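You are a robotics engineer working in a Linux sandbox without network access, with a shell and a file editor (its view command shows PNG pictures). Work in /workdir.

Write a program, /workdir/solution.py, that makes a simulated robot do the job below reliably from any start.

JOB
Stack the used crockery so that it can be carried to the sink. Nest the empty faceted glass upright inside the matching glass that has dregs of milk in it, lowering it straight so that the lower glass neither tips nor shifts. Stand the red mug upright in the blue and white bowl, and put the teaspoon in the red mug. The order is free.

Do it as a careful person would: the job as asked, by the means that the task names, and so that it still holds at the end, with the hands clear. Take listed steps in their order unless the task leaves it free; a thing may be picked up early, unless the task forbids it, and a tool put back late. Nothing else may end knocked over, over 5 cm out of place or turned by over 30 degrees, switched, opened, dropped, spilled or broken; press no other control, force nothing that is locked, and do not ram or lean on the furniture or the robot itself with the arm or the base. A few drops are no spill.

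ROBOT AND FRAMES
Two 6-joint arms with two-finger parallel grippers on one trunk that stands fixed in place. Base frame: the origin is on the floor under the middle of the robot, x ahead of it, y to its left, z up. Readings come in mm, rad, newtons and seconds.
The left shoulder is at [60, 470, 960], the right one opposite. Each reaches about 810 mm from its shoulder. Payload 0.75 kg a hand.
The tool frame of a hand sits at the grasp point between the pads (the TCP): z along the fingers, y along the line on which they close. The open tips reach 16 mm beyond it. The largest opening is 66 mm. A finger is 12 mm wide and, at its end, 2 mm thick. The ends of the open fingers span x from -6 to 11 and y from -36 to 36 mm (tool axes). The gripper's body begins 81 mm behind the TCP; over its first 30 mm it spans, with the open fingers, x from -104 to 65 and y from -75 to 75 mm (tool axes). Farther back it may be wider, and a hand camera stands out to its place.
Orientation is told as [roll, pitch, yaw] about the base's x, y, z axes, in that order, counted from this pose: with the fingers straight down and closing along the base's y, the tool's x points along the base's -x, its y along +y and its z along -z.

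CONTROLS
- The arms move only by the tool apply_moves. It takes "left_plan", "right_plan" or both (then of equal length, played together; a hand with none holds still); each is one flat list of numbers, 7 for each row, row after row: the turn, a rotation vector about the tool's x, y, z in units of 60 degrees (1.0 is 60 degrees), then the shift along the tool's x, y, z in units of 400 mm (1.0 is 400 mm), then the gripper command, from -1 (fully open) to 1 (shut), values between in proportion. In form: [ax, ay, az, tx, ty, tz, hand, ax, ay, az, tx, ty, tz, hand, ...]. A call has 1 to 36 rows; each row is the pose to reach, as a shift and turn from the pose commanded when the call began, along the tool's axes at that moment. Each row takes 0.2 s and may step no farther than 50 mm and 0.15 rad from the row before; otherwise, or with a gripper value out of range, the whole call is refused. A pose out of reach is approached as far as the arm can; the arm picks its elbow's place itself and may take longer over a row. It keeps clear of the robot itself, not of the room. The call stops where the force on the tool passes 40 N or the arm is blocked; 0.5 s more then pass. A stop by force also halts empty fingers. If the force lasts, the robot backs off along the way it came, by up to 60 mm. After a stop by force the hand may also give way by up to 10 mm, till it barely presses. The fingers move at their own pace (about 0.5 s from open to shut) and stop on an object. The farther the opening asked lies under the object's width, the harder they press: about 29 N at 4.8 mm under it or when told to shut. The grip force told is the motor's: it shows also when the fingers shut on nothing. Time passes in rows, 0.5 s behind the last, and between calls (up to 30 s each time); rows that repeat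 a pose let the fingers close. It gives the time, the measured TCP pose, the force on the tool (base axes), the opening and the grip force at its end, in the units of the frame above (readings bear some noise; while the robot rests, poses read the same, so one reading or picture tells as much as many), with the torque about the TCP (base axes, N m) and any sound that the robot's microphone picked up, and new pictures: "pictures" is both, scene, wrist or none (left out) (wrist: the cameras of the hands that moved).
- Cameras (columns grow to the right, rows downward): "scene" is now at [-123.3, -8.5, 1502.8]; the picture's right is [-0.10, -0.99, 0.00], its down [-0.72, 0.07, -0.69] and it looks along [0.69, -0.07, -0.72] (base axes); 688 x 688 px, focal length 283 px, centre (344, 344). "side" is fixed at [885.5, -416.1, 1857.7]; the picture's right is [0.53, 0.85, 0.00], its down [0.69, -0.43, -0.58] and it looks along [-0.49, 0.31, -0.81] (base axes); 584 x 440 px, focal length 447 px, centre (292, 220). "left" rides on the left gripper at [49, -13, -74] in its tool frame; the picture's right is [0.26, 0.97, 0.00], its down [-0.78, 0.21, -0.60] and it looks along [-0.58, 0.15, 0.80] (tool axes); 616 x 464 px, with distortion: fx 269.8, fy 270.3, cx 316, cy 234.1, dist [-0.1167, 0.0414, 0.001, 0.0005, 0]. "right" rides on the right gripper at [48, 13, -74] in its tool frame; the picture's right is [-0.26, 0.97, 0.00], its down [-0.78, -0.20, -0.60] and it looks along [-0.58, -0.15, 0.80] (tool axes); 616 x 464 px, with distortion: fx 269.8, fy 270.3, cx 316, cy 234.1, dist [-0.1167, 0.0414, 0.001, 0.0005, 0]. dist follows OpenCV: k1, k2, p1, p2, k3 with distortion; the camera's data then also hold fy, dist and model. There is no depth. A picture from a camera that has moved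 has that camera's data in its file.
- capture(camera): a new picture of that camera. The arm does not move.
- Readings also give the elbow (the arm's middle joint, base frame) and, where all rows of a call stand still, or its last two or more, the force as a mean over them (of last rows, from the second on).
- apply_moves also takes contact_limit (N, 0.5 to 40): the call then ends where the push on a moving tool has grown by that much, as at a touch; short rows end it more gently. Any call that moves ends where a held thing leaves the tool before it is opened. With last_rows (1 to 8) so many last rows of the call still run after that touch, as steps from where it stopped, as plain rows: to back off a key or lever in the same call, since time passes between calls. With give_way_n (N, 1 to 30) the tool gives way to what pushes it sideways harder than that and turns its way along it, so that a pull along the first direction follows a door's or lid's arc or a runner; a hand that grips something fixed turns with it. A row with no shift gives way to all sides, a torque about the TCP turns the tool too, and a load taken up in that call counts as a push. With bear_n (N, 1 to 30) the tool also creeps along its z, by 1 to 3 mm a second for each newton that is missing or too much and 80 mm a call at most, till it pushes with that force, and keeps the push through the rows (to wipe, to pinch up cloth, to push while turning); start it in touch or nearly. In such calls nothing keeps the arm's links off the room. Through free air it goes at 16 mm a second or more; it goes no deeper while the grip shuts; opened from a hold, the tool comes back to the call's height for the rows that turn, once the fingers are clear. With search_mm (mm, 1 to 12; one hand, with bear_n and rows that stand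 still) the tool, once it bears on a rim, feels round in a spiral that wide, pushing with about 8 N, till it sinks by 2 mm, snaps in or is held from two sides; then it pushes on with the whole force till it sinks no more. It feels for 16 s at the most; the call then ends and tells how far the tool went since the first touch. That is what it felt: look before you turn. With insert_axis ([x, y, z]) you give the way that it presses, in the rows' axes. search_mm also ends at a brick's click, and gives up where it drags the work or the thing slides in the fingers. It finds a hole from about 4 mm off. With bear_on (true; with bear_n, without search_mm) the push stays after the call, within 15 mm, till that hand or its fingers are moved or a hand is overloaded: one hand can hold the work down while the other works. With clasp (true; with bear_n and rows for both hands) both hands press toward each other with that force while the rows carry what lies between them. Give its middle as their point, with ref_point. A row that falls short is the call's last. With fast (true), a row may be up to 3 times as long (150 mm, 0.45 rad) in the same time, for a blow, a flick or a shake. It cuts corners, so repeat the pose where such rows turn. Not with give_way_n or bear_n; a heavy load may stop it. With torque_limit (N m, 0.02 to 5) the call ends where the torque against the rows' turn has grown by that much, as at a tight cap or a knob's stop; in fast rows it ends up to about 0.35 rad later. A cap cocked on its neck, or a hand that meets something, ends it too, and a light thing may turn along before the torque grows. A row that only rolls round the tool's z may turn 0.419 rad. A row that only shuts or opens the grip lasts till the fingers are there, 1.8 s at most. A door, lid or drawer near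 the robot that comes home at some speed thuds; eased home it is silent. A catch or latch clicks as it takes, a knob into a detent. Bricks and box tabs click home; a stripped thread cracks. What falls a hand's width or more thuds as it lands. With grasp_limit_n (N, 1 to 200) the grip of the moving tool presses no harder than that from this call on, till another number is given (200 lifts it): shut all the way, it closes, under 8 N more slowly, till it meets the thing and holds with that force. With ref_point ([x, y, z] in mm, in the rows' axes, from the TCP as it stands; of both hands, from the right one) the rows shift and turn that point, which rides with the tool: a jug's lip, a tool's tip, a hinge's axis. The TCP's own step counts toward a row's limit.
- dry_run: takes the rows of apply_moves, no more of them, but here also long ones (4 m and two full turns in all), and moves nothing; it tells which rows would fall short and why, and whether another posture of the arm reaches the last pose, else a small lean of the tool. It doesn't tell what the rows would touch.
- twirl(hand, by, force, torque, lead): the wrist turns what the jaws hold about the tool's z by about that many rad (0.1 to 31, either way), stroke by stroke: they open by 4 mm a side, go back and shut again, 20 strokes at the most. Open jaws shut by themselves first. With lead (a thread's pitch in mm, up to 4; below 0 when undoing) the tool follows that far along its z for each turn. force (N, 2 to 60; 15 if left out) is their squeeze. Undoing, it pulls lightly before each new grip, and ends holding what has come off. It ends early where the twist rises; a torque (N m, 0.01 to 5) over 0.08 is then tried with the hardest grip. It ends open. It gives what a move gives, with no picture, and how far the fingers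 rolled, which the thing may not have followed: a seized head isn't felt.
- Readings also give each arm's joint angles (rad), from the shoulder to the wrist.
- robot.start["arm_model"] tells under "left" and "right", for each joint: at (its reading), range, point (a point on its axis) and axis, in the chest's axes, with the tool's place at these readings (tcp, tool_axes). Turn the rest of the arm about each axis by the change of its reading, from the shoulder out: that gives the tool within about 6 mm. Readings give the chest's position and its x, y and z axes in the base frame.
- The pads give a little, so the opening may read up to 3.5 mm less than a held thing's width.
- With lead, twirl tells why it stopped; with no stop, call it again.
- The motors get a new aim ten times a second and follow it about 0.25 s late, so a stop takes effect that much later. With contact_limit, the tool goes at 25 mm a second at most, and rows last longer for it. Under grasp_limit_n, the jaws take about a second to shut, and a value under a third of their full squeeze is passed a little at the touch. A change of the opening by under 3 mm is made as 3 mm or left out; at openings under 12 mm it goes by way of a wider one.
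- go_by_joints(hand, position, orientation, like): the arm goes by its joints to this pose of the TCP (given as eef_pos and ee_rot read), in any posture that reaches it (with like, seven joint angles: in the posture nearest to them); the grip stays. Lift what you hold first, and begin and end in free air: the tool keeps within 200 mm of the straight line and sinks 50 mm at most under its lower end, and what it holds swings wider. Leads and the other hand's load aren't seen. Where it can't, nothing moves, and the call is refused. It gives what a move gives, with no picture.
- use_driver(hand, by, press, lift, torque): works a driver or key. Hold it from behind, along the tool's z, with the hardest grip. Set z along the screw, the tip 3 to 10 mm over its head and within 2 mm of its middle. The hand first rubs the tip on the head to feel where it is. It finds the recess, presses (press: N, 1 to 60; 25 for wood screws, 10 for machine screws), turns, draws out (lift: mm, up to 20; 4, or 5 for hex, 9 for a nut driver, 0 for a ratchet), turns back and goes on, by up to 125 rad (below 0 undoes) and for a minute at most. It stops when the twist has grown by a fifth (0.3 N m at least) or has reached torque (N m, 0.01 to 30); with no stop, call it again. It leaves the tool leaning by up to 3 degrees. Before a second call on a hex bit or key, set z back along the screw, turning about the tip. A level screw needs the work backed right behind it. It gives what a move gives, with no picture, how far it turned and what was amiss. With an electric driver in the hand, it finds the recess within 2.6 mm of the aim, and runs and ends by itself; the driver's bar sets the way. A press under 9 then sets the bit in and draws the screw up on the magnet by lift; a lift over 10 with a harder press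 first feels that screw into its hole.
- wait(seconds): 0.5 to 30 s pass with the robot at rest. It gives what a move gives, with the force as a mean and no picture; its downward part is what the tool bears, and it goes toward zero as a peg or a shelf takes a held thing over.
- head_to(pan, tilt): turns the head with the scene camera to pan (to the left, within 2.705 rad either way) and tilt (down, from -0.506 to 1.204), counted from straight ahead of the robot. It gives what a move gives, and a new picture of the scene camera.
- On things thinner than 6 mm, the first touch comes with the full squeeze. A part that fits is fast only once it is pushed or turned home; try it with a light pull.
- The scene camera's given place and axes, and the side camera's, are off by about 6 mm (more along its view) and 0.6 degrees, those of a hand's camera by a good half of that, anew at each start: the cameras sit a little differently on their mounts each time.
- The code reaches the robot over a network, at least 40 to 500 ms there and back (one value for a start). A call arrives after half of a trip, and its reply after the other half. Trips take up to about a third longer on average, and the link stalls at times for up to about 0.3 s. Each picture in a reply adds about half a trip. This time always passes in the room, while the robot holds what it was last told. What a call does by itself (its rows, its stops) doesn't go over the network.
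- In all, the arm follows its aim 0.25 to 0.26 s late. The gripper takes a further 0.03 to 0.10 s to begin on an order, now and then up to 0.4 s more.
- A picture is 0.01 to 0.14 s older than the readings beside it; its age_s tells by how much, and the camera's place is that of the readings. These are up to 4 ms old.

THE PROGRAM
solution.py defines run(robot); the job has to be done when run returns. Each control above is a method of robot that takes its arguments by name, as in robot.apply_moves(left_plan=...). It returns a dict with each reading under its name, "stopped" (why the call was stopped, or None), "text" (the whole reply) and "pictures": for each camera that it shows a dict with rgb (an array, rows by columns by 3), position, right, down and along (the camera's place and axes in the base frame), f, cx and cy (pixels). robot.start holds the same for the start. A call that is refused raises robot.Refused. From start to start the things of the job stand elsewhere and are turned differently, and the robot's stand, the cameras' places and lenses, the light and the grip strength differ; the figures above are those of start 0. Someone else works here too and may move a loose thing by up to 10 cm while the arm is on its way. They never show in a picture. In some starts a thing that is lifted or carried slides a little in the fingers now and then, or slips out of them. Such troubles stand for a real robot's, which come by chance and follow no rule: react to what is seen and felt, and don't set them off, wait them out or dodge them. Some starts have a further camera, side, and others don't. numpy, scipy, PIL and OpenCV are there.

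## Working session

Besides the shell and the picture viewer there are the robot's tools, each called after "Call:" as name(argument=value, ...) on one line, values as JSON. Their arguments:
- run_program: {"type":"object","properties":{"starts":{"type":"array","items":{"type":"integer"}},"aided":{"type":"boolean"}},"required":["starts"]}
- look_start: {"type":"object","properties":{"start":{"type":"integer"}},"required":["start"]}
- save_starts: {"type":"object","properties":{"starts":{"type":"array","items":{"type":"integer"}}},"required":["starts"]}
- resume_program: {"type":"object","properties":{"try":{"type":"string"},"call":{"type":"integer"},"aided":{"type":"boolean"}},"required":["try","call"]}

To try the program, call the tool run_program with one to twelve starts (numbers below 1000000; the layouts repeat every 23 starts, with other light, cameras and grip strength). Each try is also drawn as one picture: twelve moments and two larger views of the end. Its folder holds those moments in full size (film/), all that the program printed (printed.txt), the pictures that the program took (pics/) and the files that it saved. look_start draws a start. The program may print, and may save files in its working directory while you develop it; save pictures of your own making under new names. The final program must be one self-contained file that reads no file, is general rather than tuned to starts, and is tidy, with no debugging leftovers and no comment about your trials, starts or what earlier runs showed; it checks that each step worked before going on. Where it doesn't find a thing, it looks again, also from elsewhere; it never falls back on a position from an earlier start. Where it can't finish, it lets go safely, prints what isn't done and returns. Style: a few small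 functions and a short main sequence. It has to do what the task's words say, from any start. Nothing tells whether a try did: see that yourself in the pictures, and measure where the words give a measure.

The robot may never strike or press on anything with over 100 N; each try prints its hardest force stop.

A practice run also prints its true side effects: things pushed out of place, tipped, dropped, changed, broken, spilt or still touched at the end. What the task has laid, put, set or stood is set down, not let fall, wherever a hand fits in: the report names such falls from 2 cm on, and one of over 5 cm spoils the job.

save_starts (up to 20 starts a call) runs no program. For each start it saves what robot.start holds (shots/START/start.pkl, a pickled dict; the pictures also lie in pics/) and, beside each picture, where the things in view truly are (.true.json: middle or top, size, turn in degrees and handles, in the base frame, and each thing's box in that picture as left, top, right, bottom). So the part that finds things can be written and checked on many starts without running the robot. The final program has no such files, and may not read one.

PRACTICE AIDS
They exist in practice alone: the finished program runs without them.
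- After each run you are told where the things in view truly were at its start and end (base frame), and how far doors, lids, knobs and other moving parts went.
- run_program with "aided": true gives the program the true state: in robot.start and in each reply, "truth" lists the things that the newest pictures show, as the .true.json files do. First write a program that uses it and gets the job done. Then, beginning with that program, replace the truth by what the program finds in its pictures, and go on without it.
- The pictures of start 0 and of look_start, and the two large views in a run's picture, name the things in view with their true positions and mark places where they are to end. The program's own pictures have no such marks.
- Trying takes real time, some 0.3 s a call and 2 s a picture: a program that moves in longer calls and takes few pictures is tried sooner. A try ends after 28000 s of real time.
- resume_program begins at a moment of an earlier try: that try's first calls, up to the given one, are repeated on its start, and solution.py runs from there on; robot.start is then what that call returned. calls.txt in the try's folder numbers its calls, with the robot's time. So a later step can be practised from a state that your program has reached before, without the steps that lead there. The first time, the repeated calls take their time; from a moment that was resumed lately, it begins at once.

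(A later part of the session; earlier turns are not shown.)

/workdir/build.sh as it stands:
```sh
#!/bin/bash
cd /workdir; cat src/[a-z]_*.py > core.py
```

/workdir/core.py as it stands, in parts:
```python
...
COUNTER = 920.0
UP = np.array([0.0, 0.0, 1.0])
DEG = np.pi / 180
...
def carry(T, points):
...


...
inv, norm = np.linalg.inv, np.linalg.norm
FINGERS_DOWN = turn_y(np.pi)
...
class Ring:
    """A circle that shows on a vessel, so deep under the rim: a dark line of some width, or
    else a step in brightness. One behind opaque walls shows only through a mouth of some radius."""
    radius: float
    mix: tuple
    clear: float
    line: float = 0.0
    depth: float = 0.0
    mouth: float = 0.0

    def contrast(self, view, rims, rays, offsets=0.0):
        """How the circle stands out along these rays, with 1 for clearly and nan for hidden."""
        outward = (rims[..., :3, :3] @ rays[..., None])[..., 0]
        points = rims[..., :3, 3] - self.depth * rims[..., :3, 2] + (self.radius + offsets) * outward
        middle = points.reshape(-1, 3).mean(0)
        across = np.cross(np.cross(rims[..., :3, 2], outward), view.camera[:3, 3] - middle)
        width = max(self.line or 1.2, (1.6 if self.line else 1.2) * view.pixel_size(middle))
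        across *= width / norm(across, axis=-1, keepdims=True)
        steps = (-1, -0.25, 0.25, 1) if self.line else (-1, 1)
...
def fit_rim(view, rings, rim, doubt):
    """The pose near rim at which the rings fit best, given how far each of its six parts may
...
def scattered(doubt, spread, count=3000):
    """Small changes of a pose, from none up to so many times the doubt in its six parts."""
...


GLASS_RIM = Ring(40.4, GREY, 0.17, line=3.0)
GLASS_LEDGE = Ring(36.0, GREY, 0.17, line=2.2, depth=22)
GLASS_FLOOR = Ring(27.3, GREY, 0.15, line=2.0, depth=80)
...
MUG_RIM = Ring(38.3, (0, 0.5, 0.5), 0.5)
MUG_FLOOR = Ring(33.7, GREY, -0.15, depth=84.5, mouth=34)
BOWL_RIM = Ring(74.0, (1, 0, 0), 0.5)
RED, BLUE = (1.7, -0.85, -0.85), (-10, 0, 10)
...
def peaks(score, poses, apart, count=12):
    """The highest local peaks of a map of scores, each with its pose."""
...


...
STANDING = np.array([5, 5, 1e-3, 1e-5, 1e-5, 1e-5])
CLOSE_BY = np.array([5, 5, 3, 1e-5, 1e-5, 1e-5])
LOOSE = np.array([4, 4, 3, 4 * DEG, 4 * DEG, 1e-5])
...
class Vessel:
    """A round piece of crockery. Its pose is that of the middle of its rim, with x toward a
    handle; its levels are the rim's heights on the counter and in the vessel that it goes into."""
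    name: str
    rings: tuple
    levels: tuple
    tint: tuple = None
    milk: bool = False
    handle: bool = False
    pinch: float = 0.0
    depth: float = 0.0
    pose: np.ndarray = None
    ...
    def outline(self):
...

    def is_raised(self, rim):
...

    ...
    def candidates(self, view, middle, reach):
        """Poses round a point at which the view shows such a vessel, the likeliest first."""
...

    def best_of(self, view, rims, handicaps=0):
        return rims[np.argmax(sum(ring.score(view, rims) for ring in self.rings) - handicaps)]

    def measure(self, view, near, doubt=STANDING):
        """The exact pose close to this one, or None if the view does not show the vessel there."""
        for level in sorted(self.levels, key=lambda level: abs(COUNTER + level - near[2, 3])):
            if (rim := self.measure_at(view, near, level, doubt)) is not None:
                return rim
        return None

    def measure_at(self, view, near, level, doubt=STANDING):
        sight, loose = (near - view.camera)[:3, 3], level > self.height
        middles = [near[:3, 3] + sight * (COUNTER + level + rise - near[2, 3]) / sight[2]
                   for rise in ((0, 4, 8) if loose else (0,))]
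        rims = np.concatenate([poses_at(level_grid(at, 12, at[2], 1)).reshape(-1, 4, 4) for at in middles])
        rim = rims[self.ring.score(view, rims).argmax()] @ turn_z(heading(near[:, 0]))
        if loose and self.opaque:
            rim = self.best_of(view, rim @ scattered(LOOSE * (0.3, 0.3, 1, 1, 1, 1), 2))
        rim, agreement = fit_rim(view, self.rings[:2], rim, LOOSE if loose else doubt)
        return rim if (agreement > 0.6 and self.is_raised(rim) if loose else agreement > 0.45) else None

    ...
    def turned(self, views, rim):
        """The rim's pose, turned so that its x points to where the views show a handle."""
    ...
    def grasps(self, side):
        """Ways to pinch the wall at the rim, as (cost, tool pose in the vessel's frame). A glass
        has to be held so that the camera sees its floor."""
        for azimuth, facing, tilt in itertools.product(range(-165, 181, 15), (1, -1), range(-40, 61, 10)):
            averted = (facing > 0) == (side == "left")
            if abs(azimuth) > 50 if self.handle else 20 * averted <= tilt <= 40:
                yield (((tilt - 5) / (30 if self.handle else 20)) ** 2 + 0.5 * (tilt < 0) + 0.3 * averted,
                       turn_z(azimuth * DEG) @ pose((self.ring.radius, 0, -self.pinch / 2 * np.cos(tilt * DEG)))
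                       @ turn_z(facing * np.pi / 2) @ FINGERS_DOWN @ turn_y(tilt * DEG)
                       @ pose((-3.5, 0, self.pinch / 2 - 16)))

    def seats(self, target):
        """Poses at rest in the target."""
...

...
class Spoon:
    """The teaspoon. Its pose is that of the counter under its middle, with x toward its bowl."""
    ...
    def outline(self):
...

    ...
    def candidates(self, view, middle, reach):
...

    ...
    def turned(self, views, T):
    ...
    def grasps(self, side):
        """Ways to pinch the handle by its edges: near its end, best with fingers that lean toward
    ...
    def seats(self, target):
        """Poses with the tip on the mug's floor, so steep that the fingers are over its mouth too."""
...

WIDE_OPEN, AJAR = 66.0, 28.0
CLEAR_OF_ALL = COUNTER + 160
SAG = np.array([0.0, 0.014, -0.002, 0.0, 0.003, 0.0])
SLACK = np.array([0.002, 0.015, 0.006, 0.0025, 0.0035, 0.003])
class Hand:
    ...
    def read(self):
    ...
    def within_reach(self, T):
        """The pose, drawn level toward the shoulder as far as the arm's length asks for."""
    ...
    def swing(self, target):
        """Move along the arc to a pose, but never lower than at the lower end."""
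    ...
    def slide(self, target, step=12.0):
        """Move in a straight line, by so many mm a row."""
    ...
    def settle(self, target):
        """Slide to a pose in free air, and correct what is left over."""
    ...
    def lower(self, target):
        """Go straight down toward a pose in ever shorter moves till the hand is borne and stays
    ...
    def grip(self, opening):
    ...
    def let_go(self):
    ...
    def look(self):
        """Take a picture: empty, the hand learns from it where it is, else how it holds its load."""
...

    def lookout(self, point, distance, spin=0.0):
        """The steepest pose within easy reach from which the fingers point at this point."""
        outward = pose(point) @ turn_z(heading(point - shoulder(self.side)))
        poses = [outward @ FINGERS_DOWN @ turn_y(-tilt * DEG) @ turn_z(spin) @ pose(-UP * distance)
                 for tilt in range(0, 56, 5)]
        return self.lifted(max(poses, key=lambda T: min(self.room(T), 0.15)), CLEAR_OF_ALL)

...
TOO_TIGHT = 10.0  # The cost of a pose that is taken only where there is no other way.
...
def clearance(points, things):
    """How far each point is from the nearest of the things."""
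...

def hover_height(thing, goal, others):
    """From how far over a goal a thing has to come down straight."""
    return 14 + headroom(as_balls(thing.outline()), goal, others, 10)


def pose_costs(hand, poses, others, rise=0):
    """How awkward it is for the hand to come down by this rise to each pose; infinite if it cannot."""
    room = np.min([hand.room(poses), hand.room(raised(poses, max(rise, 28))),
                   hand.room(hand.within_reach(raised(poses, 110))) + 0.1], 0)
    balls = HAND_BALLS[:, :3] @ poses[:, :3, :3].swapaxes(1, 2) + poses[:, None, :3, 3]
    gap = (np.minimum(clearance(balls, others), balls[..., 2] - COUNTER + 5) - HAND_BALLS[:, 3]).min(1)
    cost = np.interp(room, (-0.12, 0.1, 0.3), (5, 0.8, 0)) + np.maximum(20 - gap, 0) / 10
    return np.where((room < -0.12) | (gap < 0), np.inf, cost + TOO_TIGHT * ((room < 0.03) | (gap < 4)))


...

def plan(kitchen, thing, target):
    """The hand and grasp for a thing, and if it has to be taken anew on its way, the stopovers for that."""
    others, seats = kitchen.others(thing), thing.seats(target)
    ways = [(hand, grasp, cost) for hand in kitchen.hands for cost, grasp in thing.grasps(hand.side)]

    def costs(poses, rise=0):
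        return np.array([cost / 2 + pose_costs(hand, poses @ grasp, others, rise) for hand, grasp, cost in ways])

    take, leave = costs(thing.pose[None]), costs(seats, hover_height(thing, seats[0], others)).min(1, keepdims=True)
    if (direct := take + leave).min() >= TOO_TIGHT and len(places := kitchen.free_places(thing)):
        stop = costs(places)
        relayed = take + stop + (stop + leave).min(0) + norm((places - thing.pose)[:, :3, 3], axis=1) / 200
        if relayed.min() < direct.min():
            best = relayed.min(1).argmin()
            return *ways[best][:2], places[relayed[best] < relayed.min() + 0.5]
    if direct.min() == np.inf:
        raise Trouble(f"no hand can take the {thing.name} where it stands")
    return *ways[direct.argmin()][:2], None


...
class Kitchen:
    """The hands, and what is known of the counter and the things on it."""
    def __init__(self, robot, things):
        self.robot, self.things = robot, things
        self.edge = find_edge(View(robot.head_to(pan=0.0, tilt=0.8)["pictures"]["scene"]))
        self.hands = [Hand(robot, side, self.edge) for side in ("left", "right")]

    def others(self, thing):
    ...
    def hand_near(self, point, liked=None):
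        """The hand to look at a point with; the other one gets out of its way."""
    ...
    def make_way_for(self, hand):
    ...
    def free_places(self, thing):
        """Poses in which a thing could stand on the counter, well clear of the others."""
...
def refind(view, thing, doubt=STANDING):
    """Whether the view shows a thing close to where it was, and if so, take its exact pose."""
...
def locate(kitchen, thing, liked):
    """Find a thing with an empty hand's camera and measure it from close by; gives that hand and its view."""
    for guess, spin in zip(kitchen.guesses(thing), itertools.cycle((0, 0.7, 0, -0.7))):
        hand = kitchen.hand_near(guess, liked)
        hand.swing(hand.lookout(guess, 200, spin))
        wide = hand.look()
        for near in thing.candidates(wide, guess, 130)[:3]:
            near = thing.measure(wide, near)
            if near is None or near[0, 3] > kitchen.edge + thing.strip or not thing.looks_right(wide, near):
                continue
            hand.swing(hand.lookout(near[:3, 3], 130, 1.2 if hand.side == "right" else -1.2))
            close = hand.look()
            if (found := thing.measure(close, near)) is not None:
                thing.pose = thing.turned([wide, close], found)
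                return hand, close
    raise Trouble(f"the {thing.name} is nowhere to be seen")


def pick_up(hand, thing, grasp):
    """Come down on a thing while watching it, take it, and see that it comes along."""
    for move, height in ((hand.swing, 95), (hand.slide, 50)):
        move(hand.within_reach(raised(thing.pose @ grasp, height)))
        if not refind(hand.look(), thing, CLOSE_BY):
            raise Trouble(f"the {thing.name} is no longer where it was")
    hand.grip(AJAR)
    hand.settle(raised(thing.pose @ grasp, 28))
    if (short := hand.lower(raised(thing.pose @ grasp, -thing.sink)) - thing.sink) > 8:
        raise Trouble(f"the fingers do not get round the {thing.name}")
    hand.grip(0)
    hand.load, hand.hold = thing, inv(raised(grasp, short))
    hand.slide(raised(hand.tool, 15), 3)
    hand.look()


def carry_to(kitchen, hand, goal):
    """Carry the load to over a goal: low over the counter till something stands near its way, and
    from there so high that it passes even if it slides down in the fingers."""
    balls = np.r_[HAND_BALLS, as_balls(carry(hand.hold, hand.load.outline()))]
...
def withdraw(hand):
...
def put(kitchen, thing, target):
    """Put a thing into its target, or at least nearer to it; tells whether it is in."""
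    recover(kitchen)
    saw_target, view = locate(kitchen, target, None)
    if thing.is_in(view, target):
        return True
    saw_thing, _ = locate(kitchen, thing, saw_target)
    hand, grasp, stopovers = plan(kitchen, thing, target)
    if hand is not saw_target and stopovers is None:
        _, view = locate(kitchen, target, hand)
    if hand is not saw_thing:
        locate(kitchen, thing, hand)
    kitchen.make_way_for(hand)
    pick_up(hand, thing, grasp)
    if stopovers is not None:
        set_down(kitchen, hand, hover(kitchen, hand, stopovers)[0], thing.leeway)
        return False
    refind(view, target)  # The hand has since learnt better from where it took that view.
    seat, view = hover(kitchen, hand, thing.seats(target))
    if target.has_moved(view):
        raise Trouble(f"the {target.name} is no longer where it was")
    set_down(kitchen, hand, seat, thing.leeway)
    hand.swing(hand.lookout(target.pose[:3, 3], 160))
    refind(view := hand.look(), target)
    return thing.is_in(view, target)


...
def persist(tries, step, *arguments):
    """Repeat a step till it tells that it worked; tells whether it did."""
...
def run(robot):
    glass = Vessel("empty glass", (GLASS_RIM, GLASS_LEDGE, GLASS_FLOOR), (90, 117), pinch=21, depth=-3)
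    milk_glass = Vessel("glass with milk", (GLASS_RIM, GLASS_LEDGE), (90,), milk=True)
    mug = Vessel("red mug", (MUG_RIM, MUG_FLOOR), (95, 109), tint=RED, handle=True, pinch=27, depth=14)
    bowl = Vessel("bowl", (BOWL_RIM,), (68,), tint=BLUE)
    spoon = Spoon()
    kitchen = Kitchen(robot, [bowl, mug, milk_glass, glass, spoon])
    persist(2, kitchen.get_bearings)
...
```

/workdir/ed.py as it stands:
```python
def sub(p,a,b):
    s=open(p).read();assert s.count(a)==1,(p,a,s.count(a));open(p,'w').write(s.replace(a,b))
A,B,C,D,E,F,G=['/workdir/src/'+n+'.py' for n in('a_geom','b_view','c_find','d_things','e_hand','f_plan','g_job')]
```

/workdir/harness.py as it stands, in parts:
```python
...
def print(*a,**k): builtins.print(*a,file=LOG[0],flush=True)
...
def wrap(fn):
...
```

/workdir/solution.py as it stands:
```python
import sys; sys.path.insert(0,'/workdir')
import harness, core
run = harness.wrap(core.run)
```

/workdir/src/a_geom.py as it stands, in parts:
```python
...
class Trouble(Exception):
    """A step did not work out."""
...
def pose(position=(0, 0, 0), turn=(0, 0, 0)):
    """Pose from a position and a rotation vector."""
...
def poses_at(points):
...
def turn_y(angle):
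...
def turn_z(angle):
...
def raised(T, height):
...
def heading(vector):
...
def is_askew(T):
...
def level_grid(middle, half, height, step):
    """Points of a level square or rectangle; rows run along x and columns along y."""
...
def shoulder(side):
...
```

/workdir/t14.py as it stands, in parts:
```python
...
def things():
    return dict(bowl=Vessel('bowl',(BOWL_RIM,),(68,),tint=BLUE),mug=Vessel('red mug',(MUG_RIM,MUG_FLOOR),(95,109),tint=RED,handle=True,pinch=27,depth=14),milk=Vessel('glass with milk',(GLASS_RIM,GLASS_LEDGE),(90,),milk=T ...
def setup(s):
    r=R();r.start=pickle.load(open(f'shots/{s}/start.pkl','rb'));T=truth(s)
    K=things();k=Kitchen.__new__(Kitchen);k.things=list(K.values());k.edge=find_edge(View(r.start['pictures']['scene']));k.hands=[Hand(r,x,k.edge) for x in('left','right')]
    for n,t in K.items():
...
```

```bash
cd /workdir; (python t13.py 0 20 > v/n1.txt & python t13.py 20 40 > v/n2.txt; wait); cat v/n1.txt v/n2.txt | grep -v "bowl \[0\] | mug \[0\] | milk \[0\] | glass \[0\]" | cut -c1-100; awk '{print $NF}' v/n1.txt | head -3; cp core.py core_new.py; cp core_prev.py core.py; (python t13.py 0 20 > v/o1.txt & python t13.py 20 40 > v/o2.txt; wait); cp core_new.py core.py; echo OLD; cat v/o1.txt v/o2.txt | grep -v "bowl \[0\] | mug \[0\] | milk \[0\] | glass \[0\]" | cut -c1-100;  awk '{print $NF}' v/o1.txt | head -3
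```

```text
0 387.0 bowl [0] | mug [0] | milk [0] | glass [1] | spoon [0] [358. 289. 152.] [(37, 34), (210, 57),
7 387.0 bowl [0] | mug [0] | milk [0] | glass [2] | spoon [0] [385. 350. 156.] [(57, -103), (203, 41
8 288.0 bowl [0] | mug [0] | milk [0] | glass [] | spoon [0] [388. 261. 177.] [(8, 63), (143, -96), 
15 387.0 bowl [0] | mug [0] | milk [0] | glass [2] | spoon [0] [379. 243. 235.] [(54, 91), (177, -18
19 387.0 bowl [0] | mug [0] | milk [0] | glass [1] | spoon [0] [480.  77.  75.] [(57, 163), (-1, 114
30 378.0 bowl [0] | mug [0] | milk [0] | glass [] | spoon [1] [433. 417. 318.] [(192, -379), (57, -1
5.8
5.5
6.8
OLD
7 387.0 bowl [0] | mug [0] | milk [0] | glass [] | spoon [0] [387. 348. 157.] [(57, -104), (203, 41)
8 288.0 bowl [0] | mug [0] | milk [0] | glass [2] | spoon [0] [388. 261. 177.] [(8, 63), (143, -96),
15 387.0 bowl [0] | mug [0] | milk [0] | glass [1] | spoon [0] [378. 243. 234.] [(54, 91), (177, -18
30 378.0 bowl [0] | mug [0] | milk [0] | glass [1] | spoon [1] [432. 416. 318.] [(192, -379), (57, -
4.3
4.2
5.4
```

```bash
cd /workdir; ./build.sh; cmp core.py core_new.py && echo same; diff -r src src_bak9 | head -40
```

```text
same
diff -r src/a_geom.py src_bak9/a_geom.py
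85,88d84
< def is_askew(T):
<     return T[2, 2] < np.cos(14 * DEG)
< 
< 
diff -r src/c_find.py src_bak9/c_find.py
20,25c20,22
<         middle = points.reshape(-1, 3).mean(0)
<         across = np.cross(np.cross(rims[..., :3, 2], outward), view.camera[:3, 3] - middle)
<         width = max(self.line or 1.2, (1.6 if self.line else 1.2) * view.pixel_size(middle))
<         across *= width / norm(across, axis=-1, keepdims=True)
<         steps = (-1, -0.25, 0.25, 1) if self.line else (-1, 1)
<         inner, *on, outer = view.sample(np.array([points + s * across for s in steps]), self.mix)
---
>         width = max(self.line or 1.2, (1.6 if self.line else 1.2) * view.pixel_size(points.reshape(-1, 3).mean(0)))
>         across = (-1, -0.25, 0.25, 1) if self.line else (-1, 1)
>         inner, *on, outer = view.sample(np.array([points + s * width * outward for s in across]), self.mix)
```

```bash
cd /workdir; cat > p2.py <<'E'
from ed import *
sub(D,'''    handle; its levels are the rim's heights on the counter and in the vessel that it goes into."""''',
'''    handle; its levels are the rim's heights on the counter and in the vessel that it goes into.
    The fingers pinch so much of its wall, and on its side it lies at so many degrees."""''')
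sub(D,'''    depth: float = 0.0
    pose: np.ndarray = None
    gaps''','''    depth: float = 0.0
    lying: float = 90.0
    pose: np.ndarray = None
    gaps''')
sub(D,'''    def best_of(self, view, rims, handicaps=0):
        return rims[np.argmax(sum(ring.score(view, rims) for ring in self.rings) - handicaps)]

    def measure(self, view, near, doubt=STANDING):
        """The exact pose close to this one, or None if the view does not show the vessel there."""
''','''    def askew_candidates(self, view, middle):
        """The same for a vessel that lies with its mouth toward the camera, or leans in the bowl."""
        half, toward, tops = self.height / 2, heading(view.camera[:3, 3] - middle), []
        level = (self.ring.radius + 1) * np.sin(self.lying * DEG) - half * np.cos(self.lying * DEG)
        rests = list(itertools.product([level], [150], range(-60, 61, 10), [self.lying]))
        if self.opaque:
            rests += itertools.product([self.levels[-1] - half], [60], range(0, 360, 15), range(15, 60, 10))
        for level, reach, yaw, lean in rests:
            rims = (poses_at(level_grid(middle, reach, COUNTER + level, 2.5))
                    @ (turn_z(toward + yaw * DEG) @ turn_y(lean * DEG) @ pose(UP * half)))
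            tops += peaks(self.ring.score(view, rims), rims, 10, count=2)
        tops = sorted(tops, key=lambda peak: -peak[0])[:12]
        rims = [self.best_of(view, rim @ scattered(LOOSE, 2)) for _, rim in tops]
        return sorted(rims, key=lambda rim: -self.score(view, rim))

    def score(self, view, rims):
        return sum(ring.score(view, rims) for ring in self.rings)

    def best_of(self, view, rims, handicaps=0):
        return rims[np.argmax(self.score(view, rims) - handicaps)]

    def measure(self, view, near, doubt=STANDING):
        """The exact pose close to this one, or None if the view does not show the vessel there."""
        if is_askew(near):
            rim, agreement = fit_rim(view, self.rings, self.best_of(view, near @ scattered(LOOSE, 2.5)), LOOSE)
            return rim if agreement > 0.55 else None
''')
sub(D,'''        return rim if (agreement > 0.6 and self.is_raised(rim) if loose else agreement > 0.45) else None''',
'''        return rim if agreement > (0.6 if loose or self.handle else 0.45) and self.is_raised(rim) == loose else None''')
sub(D,'''        """Ways to pinch the wall at the rim, as (cost, tool pose in the vessel's frame). A glass
        has to be held so that the camera sees its floor."""
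        for azimuth, facing, tilt in itertools.product(range(-165, 181, 15), (1, -1), range(-40, 61, 10)):
            averted = (facing > 0) == (side == "left")
            if abs(azimuth) > 50 if self.handle else 20 * averted <= tilt <= 40:
                yield (((tilt - 5) / (30 if self.handle else 20)) ** 2 + 0.5 * (tilt < 0) + 0.3 * averted,
''','''        """Ways to pinch the wall at the rim, as (weakness, tool pose in the vessel's frame). A glass has
        to be held so that the camera sees its floor; fingers that slant by over 40 degrees wedge out."""
        for azimuth, facing, tilt in itertools.product(range(-165, 181, 15), (1, -1), range(-40, 51, 10)):
            averted = (facing > 0) == (side == "left")
            if abs(azimuth) > 50 if self.handle else 20 * averted <= tilt <= 40:
                yield (((tilt - 5) / 25) ** 2 + 0.5 * (tilt < 0) + 0.3 * averted + TOO_TIGHT * (tilt > 40),
''')
sub(D,'''    def measure(self, view, near, doubt=STANDING):
        for spread''','''    def askew_candidates(self, view, middle):
        return self.candidates(view, middle, 130)

    def measure(self, view, near, doubt=STANDING):
        for spread''')
sub(E,'''    def lookout(self, point, distance, spin=0.0):
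        """The steepest pose within easy reach from which the fingers point at this point."""
        outward = pose(point) @ turn_z(heading(point - shoulder(self.side)))
        poses = [outward @ FINGERS_DOWN @ turn_y(-tilt * DEG) @ turn_z(spin) @ pose(-UP * distance)
                 for tilt in range(0, 56, 5)]''','''    def lookout(self, point, distance, spin=0.0, bearing=0.0, slant=0):
        """The steepest pose within easy reach from which the fingers point at this point; they slant
        by so many degrees at least, at this bearing to the way from the shoulder."""
        outward = pose(point) @ turn_z(heading(point - shoulder(self.side)) + bearing)
        poses = [outward @ FINGERS_DOWN @ turn_y(-tilt * DEG) @ turn_z(spin) @ pose(-UP * distance)
                 for tilt in range(slant, 56, 5)]''')
s=open(F).read();i=s.index('    others, seats = kitchen.others(thing), thing.seats(target)');j=s.index('        if relayed.min() < direct.min():')
s=s[:i]+'''    others, seats = kitchen.others(thing), thing.seats(target)
    ways = [(hand, grasp, weakness) for hand in kitchen.hands for weakness, grasp in thing.grasps(hand.side)]
    weakness = np.array([[weakness] for _, _, weakness in ways])
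    tries = [[sum(np.allclose(grasp[:3, :3], old[:3, :3], atol=0.3) for old in kitchen.tried[thing])]
             for _, grasp, _ in ways]

    def costs(poses, rise=0):
        return np.array([pose_costs(hand, poses @ grasp, others, rise) for hand, grasp, _ in ways])

    take = costs(np.array([thing.pose, thing.pose @ pose(UP * APPROACH)])).max(1, keepdims=True) + tries
    leave = costs(seats, hover_height(thing, seats[0], others)).min(1, keepdims=True) + weakness
    if (direct := take + leave).min() >= TOO_TIGHT and len(places := kitchen.free_places(thing)):
        stop, distance = costs(places), norm((places - thing.pose)[:, :2, 3], axis=1)
        relayed = take + (weakness + 1.5) * (0.3 + distance / 300) + stop + (stop + leave).min(0)
'''+s[j:]
s=s.replace('max(rise, 28)','max(rise, APPROACH)')
open(F,'w').write(s)
sub(E,'''WIDE_OPEN, AJAR = 66.0, 28.0
''','''WIDE_OPEN, AJAR = 66.0, 28.0
APPROACH = 28.0
''')
sub(G,'''        self.robot, self.things = robot, things
''','''        self.robot, self.things, self.tried = robot, things, {thing: [] for thing in things}
''')
sub(G,'''                return hand, close
    raise Trouble(f"the {thing.name} is nowhere to be seen")
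''','''                return hand, close
    return locate_fallen(kitchen, thing, liked)


def locate_fallen(kitchen, thing, liked):
    """Look from three sides at the thing's last place, near which it may have toppled."""
    for bearing in (0, 1.1, -1.1) if thing.pose is not None else ():
        point = np.r_[thing.pose[:2, 3], COUNTER + thing.height / 2]
        hand = kitchen.hand_near(point, liked)
        hand.swing(hand.lookout(point, 200, bearing=bearing, slant=35))
        view = hand.look()
        for near in thing.askew_candidates(view, point)[:4]:
            found = thing.measure(view, near)
            if found is not None and clearance(found[:3, 3], kitchen.others(thing)) > 5:
                thing.pose = thing.turned([view], found)
                return hand, view
    raise Trouble(f"the {thing.name} is nowhere to be seen")
''')
s=open(G).read();i=s.index('def pick_up(');j=s.index('    hand.grip(0)')
s=s[:i]+'''def pick_up(hand, thing, grasp):
    """Come down on a thing while watching it, or before its mouth if it has toppled; take it, and see
    that it comes along."""
    before, short = APPROACH * is_askew(thing.pose), 0

    def approach(height):
        return raised(thing.pose @ raised(grasp, before), height - before)

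    for move, height in ((hand.swing, 95), (hand.slide, 50)):
        move(hand.within_reach(approach(height)))
        if not refind(hand.look(), thing, CLOSE_BY):
            raise Trouble(f"the {thing.name} is no longer where it was")
    hand.grip(AJAR)
    hand.settle(approach(APPROACH))
    if before:
        hand.settle(thing.pose @ grasp)
    elif (short := hand.lower(approach(-thing.sink)) - thing.sink) > 8:
        raise Trouble(f"the fingers do not get round the {thing.name}")
'''+s[j:]
open(G,'w').write(s)
sub(G,'''    saw_target, view = locate(kitchen, target, None)
''','''    saw_target, view = locate(kitchen, target, None)
    if is_askew(target.pose):
        raise Trouble(f"the {target.name} does not stand upright")
''')
sub(G,'''    kitchen.make_way_for(hand)
    pick_up(''','''    kitchen.make_way_for(hand)
    kitchen.tried[thing].append(grasp)
    pick_up(''')
sub(G,"pinch=21, depth=-3)","pinch=21, depth=-3, lying=78)")
sub('t14.py',"pinch=21,depth=-3)","pinch=21,depth=-3,lying=78)")
sub('t14.py',"k.things=list(K.values());","k.things=list(K.values());k.tried={t:[] for t in k.things};")
E
python p2.py; ./build.sh; python t14.py 2>&1 | cut -c1-260
```

```text
0 387 glass r t20 e1.1>1.2 c0.7>0.0 | mug r t50 e1.1>1.2 c0.7>0.4 RELAY[517.   0.] | mug l t50 e1.3>1.2 c0.4>0.4 RELAY[517.   0.] | mug l t50 e1.3>1.2 c0.4>0.4 RELAY[517.   0.] | mug l t50 e1.3>1.2 c0.4>0.4 RELAY[517.   0.] | spoon r t-40 x-48 e1.3>1.6 c1.0>0.
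1 237 glass r t10 e1.1>1.2 c0.7>0.0 | mug l t-0 e1.5>1.8 c0.0>0.0 | spoon l t-20 x-30 e2.0>2.0 c0.0>0.9 1.1
2 378 glass r t20 e1.5>1.5 c0.0>0.0 | mug l t-0 e1.1>1.3 c0.7>0.0 | spoon l t-35 x-30 e1.4>1.3 c0.1>0.3 1.1
3 321 glass r t20 e1.2>1.3 c0.7>0.0 | mug l t20 e1.2>1.6 c0.7>0.0 | spoon l t-15 x-30 e1.4>1.5 c0.0>1.1 1.1
4 282 glass r t10 e1.6>1.4 c0.0>0.0 | mug l t20 e1.2>1.6 c0.7>0.0 | spoon l t-35 x-30 e2.1>1.4 c0.1>0.3 1.1
5 390 glass r t20 e1.5>1.4 c0.0>0.0 | mug l t30 e1.2>1.4 c0.7>0.0 | spoon l t-35 x-30 e1.5>1.2 c0.1>0.3 1.0
6 321 glass r t10 e1.6>1.4 c0.0>0.0 | mug l t20 e1.2>1.5 c0.7>0.0 | spoon l t-10 x-30 e1.5>1.5 c0.6>1.3 1.1
7 387 glass r t10 e1.1>1.4 c0.7>0.0 | mug r t50 e1.1>1.0 c0.7>0.7 RELAY[517.  40.] | mug l t40 e1.2>1.4 c0.7>0.0 | spoon r t30 x-30 e1.5>1.3 c0.0>0.0 RELAY[437. -80.] | spoon l t-40 x-30 e1.0>1.1 c0.9>0.2 3.6
8 288 glass r t10 e1.6>1.4 c0.0>0.0 | mug l t30 e1.1>1.5 c0.7>0.0 | spoon l t-35 x-30 e2.1>1.3 c0.1>0.3 1.0
9 327 glass r t20 e1.6>1.2 c0.0>0.0 | mug l t30 e1.1>1.6 c0.7>0.0 | spoon l t-10 x-30 e1.5>1.6 c0.0>1.3 1.0
10 279 glass r t10 e1.1>1.4 c0.7>0.0 | mug l t30 e1.1>1.7 c0.7>0.0 | spoon l t-25 x-30 e1.1>1.8 c0.7>0.7 1.0
11 336 glass r t20 e1.6>1.6 c0.0>0.0 | mug l t20 e1.3>1.6 c0.7>0.0 | spoon l t-40 x-30 e1.3>1.4 c0.2>0.2 1.0
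12 327 glass r t30 e1.7>1.2 c0.0>0.0 | mug l t30 e1.2>1.5 c0.7>0.0 | spoon l t-30 x-30 e1.9>1.4 c0.0>0.5 1.1
13 327 glass r t10 e1.5>1.2 c0.0>0.0 | mug l t20 e1.2>1.4 c0.7>0.0 | spoon l t5 x-48 e1.0>1.6 c0.7>0.9 1.0
14 330 glass r t20 e1.2>1.2 c0.7>0.0 | mug l t20 e1.2>1.3 c0.7>0.0 | spoon l t-10 x-30 e1.2>1.6 c0.7>1.3 1.1
15 387 glass r t30 e1.5>1.1 c0.0>0.3 | mug r t50 e1.1>1.0 c0.7>0.7 RELAY[557.   0.] | mug l t50 e1.1>1.2 c0.7>0.5 RELAY[557.  40.] | mug l t50 e1.1>1.2 c0.7>0.5 RELAY[557.  40.] | mug l t50 e1.2>1.2 c0.5>0.5 RELAY[557.  40.] | spoon l t-35/-12 neck e1.3>1.1 c0
16 336 glass r t30 e1.6>1.2 c0.0>0.0 | mug l t20 e1.3>1.3 c0.6>0.0 | spoon l t-15/-14 neck e1.5>1.1 c0.1>0.8 RELAY[386.  80.] | spoon l t-20 x-30 e1.6>1.3 c0.0>0.9 2.3
17 330 glass r t30 e1.2>1.3 c0.7>0.0 | mug l t30 e1.2>1.6 c0.7>0.0 | spoon r t-30 x-30 e1.1>0.9 c0.7>0.8 RELAY[460.   0.] | spoon l t-35 x-30 e1.1>1.4 c0.8>0.3 2.2
18 273 glass r t20 e1.2>1.3 c0.7>0.0 | mug l t10 e1.1>1.6 c0.7>0.0 | spoon l t-35 x-30 e2.2>1.5 c0.1>0.3 1.1
19 387 glass r t20 e1.2>1.1 c0.7>0.4 | mug l t40 e1.1>1.3 c0.7>0.0 | spoon l t-5 x-30 e1.0>1.2 c0.7>1.6 1.1
20 276 glass r t-0 e1.7>1.3 c0.0>0.0 | mug l t10 e1.1>1.5 c0.7>0.0 | spoon r t-40 x-30 e1.5>1.3 c0.2>0.2 RELAY[406.   0.] | spoon l t-40 x-30 e1.3>1.4 c0.2>0.2 2.2
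21 378 glass r t20 e1.2>1.3 c0.7>0.0 | mug l t20 e1.1>1.4 c0.7>0.0 | spoon l t-15 x-30 e1.1>1.4 c0.7>1.1 1.0
22 264 glass r t-0 e1.8>1.4 c0.0>0.0 | mug r t40 e1.7>1.3 c0.0>0.0 RELAY[434. -40.] | mug l t40 e1.1>1.4 c0.7>0.0 | spoon r t-10 x-30 e1.7>1.0 c0.0>2.0 2.4
```

```bash
cd /workdir; cat > p3.py <<'E'
from ed import *
sub(F,'''    take = costs(np.array([thing.pose, thing.pose @ pose(UP * APPROACH)])).max(1, keepdims=True) + tries
''','''    take = np.maximum(costs(thing.pose[None]), costs(before_mouth(thing.pose)[None])) + tries
''')
sub(F,"(weakness + 1.5) * (0.3 + distance / 300)","(weakness + 3) * (0.3 + distance / 600)")
sub(F,'''def hover_height(''','''def before_mouth(T):
    """The pose of a toppled vessel moved toward its mouth: the fingers cannot come down on it as it is."""
    return T @ pose(UP * APPROACH) if is_askew(T) else T


def hover_height(''')
sub(D,"((tilt - 5) / 25) ** 2","((tilt - 5) / 22) ** 2")
s=open(G).read();i=s.index('def pick_up(');j=s.index('    hand.grip(0)')
s=s[:i]+'''def pick_up(hand, thing, grasp):
    """Come down on a thing while watching it, take it, and see that it comes along."""
    for move, height in ((hand.swing, 95), (hand.slide, 50)):
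        move(hand.within_reach(raised(before_mouth(thing.pose) @ grasp, height)))
        if not refind(hand.look(), thing, CLOSE_BY):
            raise Trouble(f"the {thing.name} is no longer where it was")
    hand.grip(AJAR)
    hand.settle(thing.pose @ raised(grasp, APPROACH) if is_askew(thing.pose) else raised(thing.pose @ grasp, APPROACH))
    short = 0
    if is_askew(thing.pose):
        hand.settle(thing.pose @ grasp)
    elif (short := hand.lower(raised(thing.pose @ grasp, -thing.sink)) - thing.sink) > 8:
        raise Trouble(f"the fingers do not get round the {thing.name}")
'''+s[j:]
open(G,'w').write(s)
E
python p3.py; ./build.sh; python t14.py 2>&1 | cut -c1-300
```

```text
0 387 glass r t20 e1.1>1.2 c0.7>0.0 | mug r t40 e1.0>1.0 c1.4>0.8 RELAY[517.   0.] | mug l t40 e1.0>1.3 c0.8>0.0 | spoon r t-40 x-30 e1.2>0.9 c0.3>2.2 RELAY[517.   0.] | spoon l t-40 x-30 e0.9>1.1 c2.2>0.2 4.3
1 237 glass r t10 e1.1>1.2 c0.7>0.0 | mug l t-0 e1.5>1.8 c0.0>0.0 | spoon l t-20 x-30 e2.0>2.0 c0.0>0.9 1.3
2 378 glass r t20 e1.5>1.5 c0.0>0.0 | mug l t20 e1.5>1.4 c0.0>0.0 | spoon l t-35 x-30 e1.4>1.3 c0.1>0.3 1.3
3 321 glass r t20 e1.0>1.3 c0.7>0.0 | mug l t20 e1.2>1.6 c0.7>0.0 | spoon l t-20 x-30 e1.3>1.5 c0.2>0.9 1.3
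4 282 glass r t-0 e1.5>1.3 c0.0>0.0 | mug l t10 e1.0>1.5 c1.1>0.0 | spoon l t-35 x-30 e2.1>1.4 c0.1>0.3 1.3
5 390 glass r t10 e1.4>1.3 c0.4>0.0 | mug l t30 e1.1>1.4 c0.7>0.0 | spoon l t-35 x-30 e1.5>1.2 c0.1>0.3 1.3
6 321 glass r t-0 e1.5>1.3 c0.0>0.0 | mug l t10 e1.1>1.4 c0.7>0.0 | spoon l t-5 x-30 e1.4>1.5 c0.1>1.6 1.3
7 387 glass r t10 e1.1>1.4 c0.7>0.0 | mug l t50 e1.0>1.4 c0.8>0.0 RELAY[477.  80.] | mug l t20 e1.1>1.2 c0.7>0.0 | spoon r t30 x-30 e1.5>1.3 c0.0>0.0 RELAY[437. -80.] | spoon l t-40 x-30 e1.0>1.1 c0.9>0.2 4.1
8 288 glass r t-0 e1.5>1.4 c0.0>0.0 | mug l t30 e1.1>1.5 c0.7>0.0 | spoon l t-35 x-30 e2.1>1.3 c0.1>0.3 1.3
9 327 glass r t20 e1.6>1.2 c0.0>0.0 | mug l t30 e1.1>1.6 c0.7>0.0 | spoon l t-10 x-30 e1.5>1.6 c0.0>1.3 1.4
10 279 glass r t10 e1.1>1.4 c0.7>0.0 | mug l t20 e1.0>1.8 c0.9>0.0 | spoon l t-30 x-30 e1.0>1.7 c0.8>0.5 1.4
11 336 glass r t10 e1.4>1.5 c0.0>0.0 | mug l t10 e1.1>1.5 c0.7>0.0 | spoon l t-40 x-30 e1.3>1.4 c0.2>0.2 1.4
12 327 glass r t20 e1.5>0.9 c0.0>0.7 | mug l t30 e1.1>1.5 c0.7>0.0 | spoon l t-35 x-30 e1.9>1.3 c0.1>0.3 1.4
13 327 glass r t10 e1.5>1.2 c0.0>0.0 | mug l t20 e1.0>1.4 c0.7>0.0 | spoon l t5 x-48 e1.0>1.6 c0.7>0.9 1.4
14 330 glass r t20 e1.2>1.2 c0.7>0.0 | mug l t10 e1.1>1.3 c0.7>0.0 | spoon l t-15 x-30 e1.0>1.5 c0.7>1.1 1.4
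15 387 glass r t30 e1.5>1.1 c0.0>0.3 | mug l t50 e1.0>1.3 c1.1>0.0 RELAY[557. 120.] | mug l t30 e1.1>1.3 c0.7>0.0 | spoon l t-20/-28 neck e1.0>1.3 c1.2>0.5 RELAY[517.  80.] | spoon l t-35 x-30 e1.3>1.2 c0.1>0.3 4.4
16 336 glass r t20 e1.4>0.9 c0.0>0.7 | mug l t10 e1.1>1.3 c0.7>0.0 | spoon l t-5/0 neck e1.3>1.0 c0.1>0.7 RELAY[386.  80.] | spoon l t-20 x-30 e1.6>1.3 c0.0>0.9 2.7
17 330 glass r t30 e1.0>1.3 c0.7>0.0 | mug l t20 e1.0>1.5 c1.3>0.0 | spoon r t-30 x-30 e1.1>0.9 c0.7>0.8 RELAY[460.   0.] | spoon l t-35 x-30 e1.1>1.4 c0.8>0.3 2.6
18 273 glass r t10 e1.1>1.3 c0.7>0.0 | mug l t10 e1.1>1.6 c0.7>0.0 | spoon l t-35 x-30 e2.2>1.5 c0.1>0.3 1.4
19 387 glass r t30 e1.4>1.2 c0.0>0.0 | mug l t40 e1.1>1.3 c0.7>0.0 | spoon l t-5 x-30 e1.0>1.2 c0.7>1.6 1.4
20 276 glass r t-0 e1.7>1.3 c0.0>0.0 | mug l t10 e1.1>1.4 c0.7>0.0 | spoon r t-40 x-30 e1.5>1.3 c0.2>0.2 RELAY[406.   0.] | spoon l t-40 x-30 e1.3>1.3 c0.2>0.2 2.6
21 378 glass r t10 e1.0>1.2 c0.7>0.0 | mug l t10 e1.1>1.3 c0.7>0.0 | spoon l t-25 x-30 e1.0>1.5 c0.9>0.7 1.4
22 264 glass r t-0 e1.8>1.4 c0.0>0.0 | mug r t40 e1.7>1.3 c0.0>0.0 RELAY[434. -40.] | mug l t40 e1.1>1.4 c0.7>0.0 | spoon r t-10 x-30 e1.7>1.0 c0.0>2.0 3.0
```

```bash
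cd /workdir; cat > p4.py <<'E'
from ed import *
s=open(F).read();i=s.index('def plan(');j=s.index('        if relayed.min() < direct.min():')
s=s[:i]+'''def plan(kitchen, thing, target):
    """The hand and grasp for a thing, and if it has to be taken anew on its way, the stopovers for that.
    A grasp counts for less each time it is tried, and a flat one holds only for a short way."""
    others, seats = kitchen.others(thing), thing.seats(target)
    ways = [(hand, grasp, cost) for hand in kitchen.hands for cost, grasp in thing.grasps(hand.side)]
    attitudes = np.array([[grasp[:3, :3]] for _, grasp, _ in ways])
    tries = sum(norm(attitudes - old[:3, :3], axis=(2, 3)) < 0.45 for old in kitchen.tried[thing])
    flat = attitudes[..., 2, 2] > -np.cos(46 * DEG)

    def costs(poses, rise=0):
        return np.array([cost / 2 + pose_costs(hand, poses @ grasp, others, rise) for hand, grasp, cost in ways])

    take = costs(np.array([thing.pose, before_mouth(thing.pose)])).max(1, keepdims=True) + tries
    leave = costs(seats, hover_height(thing, seats[0], others)).min(1, keepdims=True) + TOO_TIGHT * flat
    if (direct := take + leave).min() >= TOO_TIGHT and len(places := kitchen.free_places(thing)):
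        stop = costs(places)
        relayed = take + stop + (stop + leave).min(0) + norm((places - thing.pose)[:, :2, 3], axis=1) / 200
'''+s[j:]
open(F,'w').write(s)
sub(D,'''as (weakness, tool pose in the vessel's frame). A glass has
        to be held so that the camera sees its floor; fingers that slant by over 40 degrees wedge out."""''','''as (cost, tool pose in the vessel's frame). A glass
        has to be held so that the camera sees its floor."""''')
sub(D," + TOO_TIGHT * (tilt > 40),",",")
sub(G,'''    hand.settle(thing.pose @ raised(grasp, APPROACH) if is_askew(thing.pose) else raised(thing.pose @ grasp, APPROACH))
    short = 0
    if is_askew(thing.pose):
        hand.settle(thing.pose @ grasp)
    elif (short := hand.lower(raised(thing.pose @ grasp, -thing.sink)) - thing.sink) > 8:
        raise Trouble(f"the fingers do not get round the {thing.name}")
    hand.grip(0)
    hand.load, hand.hold = thing, inv(raised(grasp, short))
''','''    if (short := reach_round(hand, thing, grasp)) > 8:
        raise Trouble(f"the fingers do not get round the {thing.name}")
    hand.grip(0)
    hand.load, hand.hold = thing, inv(raised(grasp, short))
''')
sub(G,'''def pick_up(''','''def reach_round(hand, thing, grasp):
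    """Bring the fingers to a grasp, from above or into a toppled vessel's mouth; gives how far they stay short."""
    if is_askew(thing.pose):
        hand.settle(before_mouth(thing.pose) @ grasp)
        hand.settle(thing.pose @ grasp)
        return (inv(thing.pose) @ hand.tool - grasp)[2, 3]
    hand.settle(raised(thing.pose @ grasp, APPROACH))
    return hand.lower(raised(thing.pose @ grasp, -thing.sink)) - thing.sink


def pick_up(''')
E
python p4.py; ./build.sh; python t14.py 0 7 15 16 22 2>&1 | cut -c1-300; cat build.sh
```

```text
0 387 glass r t20 e1.1>1.2 c0.7>0.0 | mug l t50 e1.0>1.8 c0.7>0.0 RELAY[477. 400.] | mug l t-0 e1.6>1.2 c0.0>0.1 | spoon r t-40 x-30 e1.2>0.9 c0.3>2.2 RELAY[517.   0.] | spoon l t-40 x-30 e0.9>1.2 c2.2>0.2 3.8
7 387 glass r t10 e1.1>1.4 c0.7>0.0 | mug l t50 e1.0>1.9 c0.8>0.0 RELAY[477. 400.] | mug l t10 e1.5>1.2 c0.0>0.0 | spoon r t25 x-30 e1.4>1.2 c0.0>0.2 RELAY[437. -80.] | spoon l t-40 x-30 e1.0>1.1 c0.9>0.2 3.7
15 387 glass r t30 e1.5>1.1 c0.0>0.3 | mug l t50 e1.0>1.6 c1.1>0.0 RELAY[557. 400.] | mug l t10 e1.3>1.3 c0.4>0.0 | spoon l t10 x-30 e1.0>1.1 c0.7>1.6 RELAY[557. 400.] | spoon l t-35 x-30 e1.7>1.3 c0.1>0.3 3.9
16 336 glass r t20 e1.4>0.9 c0.0>0.7 | mug l t10 e1.1>1.3 c0.7>0.0 | spoon l t-5/0 neck e1.3>1.0 c0.1>0.7 RELAY[386.  80.] | spoon l t-20 x-30 e1.6>1.3 c0.0>0.9 2.3
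22 264 glass r t-0 e1.8>1.4 c0.0>0.0 | mug r t20 e1.2>1.1 c0.7>0.7 RELAY[434. -40.] | mug l t40 e1.1>1.4 c0.7>0.0 | spoon r t-10 x-30 e1.7>1.0 c0.0>2.0 2.4
#!/bin/bash
cd /workdir; cat src/[a-z]_*.py > core.py
```

```bash
cd /workdir; cat > p5.py <<'E'
from ed import *
sub(F,'''        stop = costs(places)
        relayed = take + stop + (stop + leave).min(0) + norm((places - thing.pose)[:, :2, 3], axis=1) / 200
''','''        stop, distance = costs(places), norm((places - thing.pose)[:, :2, 3], axis=1)
        relayed = take + stop + distance / np.where(flat, 50, 200) + (stop + leave).min(0)
''')
E
python p5.py; ./build.sh; python t14.py 0 7 15 2>&1 | cut -c1-300
cat > dev_lay.py <<'E'
import sys; sys.path.insert(0,'/workdir')
import harness, core
from core import *
def lay(kitchen, thing, target, rng):
    locate(kitchen, target, None); locate(kitchen, thing, None)
    others = kitchen.others(thing); p0 = thing.pose
    ways = [(h, g) for h in kitchen.hands for c, g in thing.grasps(h.side) if abs(g[2,0]) < .7 and abs(g[2,0]) > .45]
    ways = [(h, g) for h, g in ways if pose_costs(h, (p0 @ g)[None], others)[0] < 10]
    lean = thing.lying * DEG; z = COUNTER + (thing.ring.radius + 1.3) * np.sin(lean)
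    for _ in range(3000):
        c = (target.pose[:2,3] + p0[:2,3]) / 2 + rng.normal(size=2) * 60
        roll = rng.choice([-62, 62]) * DEG if thing.handle else rng.uniform(-3, 3)
        T = pose((*c, z)) @ turn_z(rng.uniform(0, 6.283)) @ turn_y(lean) @ pose((0, 0, 45)) @ turn_z(roll); T[2,3] = z
        O = carry(T, thing.outline())
        if O[:,0].min() < kitchen.edge + 30 or O[:,0].max() > kitchen.edge + 250 or clearance(O * (1,1,0), others).min() < 20: continue
        ok = [(h, g) for h, g in ways if pose_costs(h, np.array([T @ g, before_mouth(T) @ g]), others).max() < 3]
        if ok: break
    else: harness.print('LAY impossible'); return True
    hand, g = ok[rng.integers(len(ok))]
    locate(kitchen, thing, hand); kitchen.make_way_for(hand)
    pick_up(hand, thing, g); carry_to(kitchen, hand, T); hand.look()
    hand.settle(raised(T @ inv(hand.hold), 20)); hand.lower(raised(T @ inv(hand.hold), -8))
    hand.let_go(); hand.slide(pose(T[:3,2] * 35) @ hand.tool, 5); withdraw(hand)
    thing.pose = pose((*(carry(T, (0,0,-45))[:2] + rng.normal(size=2) * 35), COUNTER + thing.height))
    harness.print('LAID', thing.name, T[:3,3], 'mouth', round(heading(T[:,2]) / DEG))
    return True
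def job(robot):
    glass = Vessel("empty glass", (GLASS_RIM, GLASS_LEDGE, GLASS_FLOOR), (90, 117), pinch=21, depth=-3, lying=78)
    milk_glass = Vessel("glass with milk", (GLASS_RIM, GLASS_LEDGE), (90,), milk=True)
    mug = Vessel("red mug", (MUG_RIM, MUG_FLOOR), (95, 109), tint=RED, handle=True, pinch=27, depth=14)
    bowl = Vessel("bowl", (BOWL_RIM,), (68,), tint=BLUE)
    kitchen = Kitchen(robot, [bowl, mug, milk_glass, glass, Spoon()])
    persist(2, kitchen.get_bearings)
    rng = np.random.default_rng(int(robot.start['pictures']['scene']['rgb'].sum()))
    for thing, target in ((glass, milk_glass), (mug, bowl)):
        persist(1, lay, kitchen, thing, target, rng)
        if not persist(3, put, kitchen, thing, target): core.print('NOT DONE', thing.name)
    persist(3, recover, kitchen)
run = harness.wrap(job)
E
cp dev_lay.py solution.py
```

```text
0 387 glass r t20 e1.1>1.2 c0.7>0.0 | mug r t40 e1.0>1.0 c1.4>0.8 RELAY[517.   0.] | mug l t40 e1.0>1.3 c0.8>0.0 | spoon r t-40 x-30 e1.2>0.9 c0.3>2.2 RELAY[517.   0.] | spoon l t-40 x-30 e0.9>1.1 c2.2>0.2 4.2
7 387 glass r t10 e1.1>1.4 c0.7>0.0 | mug l t50 e1.0>1.4 c0.8>0.0 RELAY[477.  80.] | mug l t20 e1.1>1.2 c0.7>0.0 | spoon r t25 x-30 e1.4>1.2 c0.0>0.2 RELAY[437. -80.] | spoon l t-40 x-30 e1.0>1.1 c0.9>0.2 3.9
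15 387 glass r t30 e1.5>1.1 c0.0>0.3 | mug l t50 e1.0>1.3 c1.1>0.0 RELAY[557. 120.] | mug l t30 e1.1>1.3 c0.7>0.0 | spoon l t10 x-30 e1.0>1.1 c0.7>1.8 RELAY[557. 400.] | spoon l t-35 x-30 e1.7>1.2 c0.1>0.3 4.4
```

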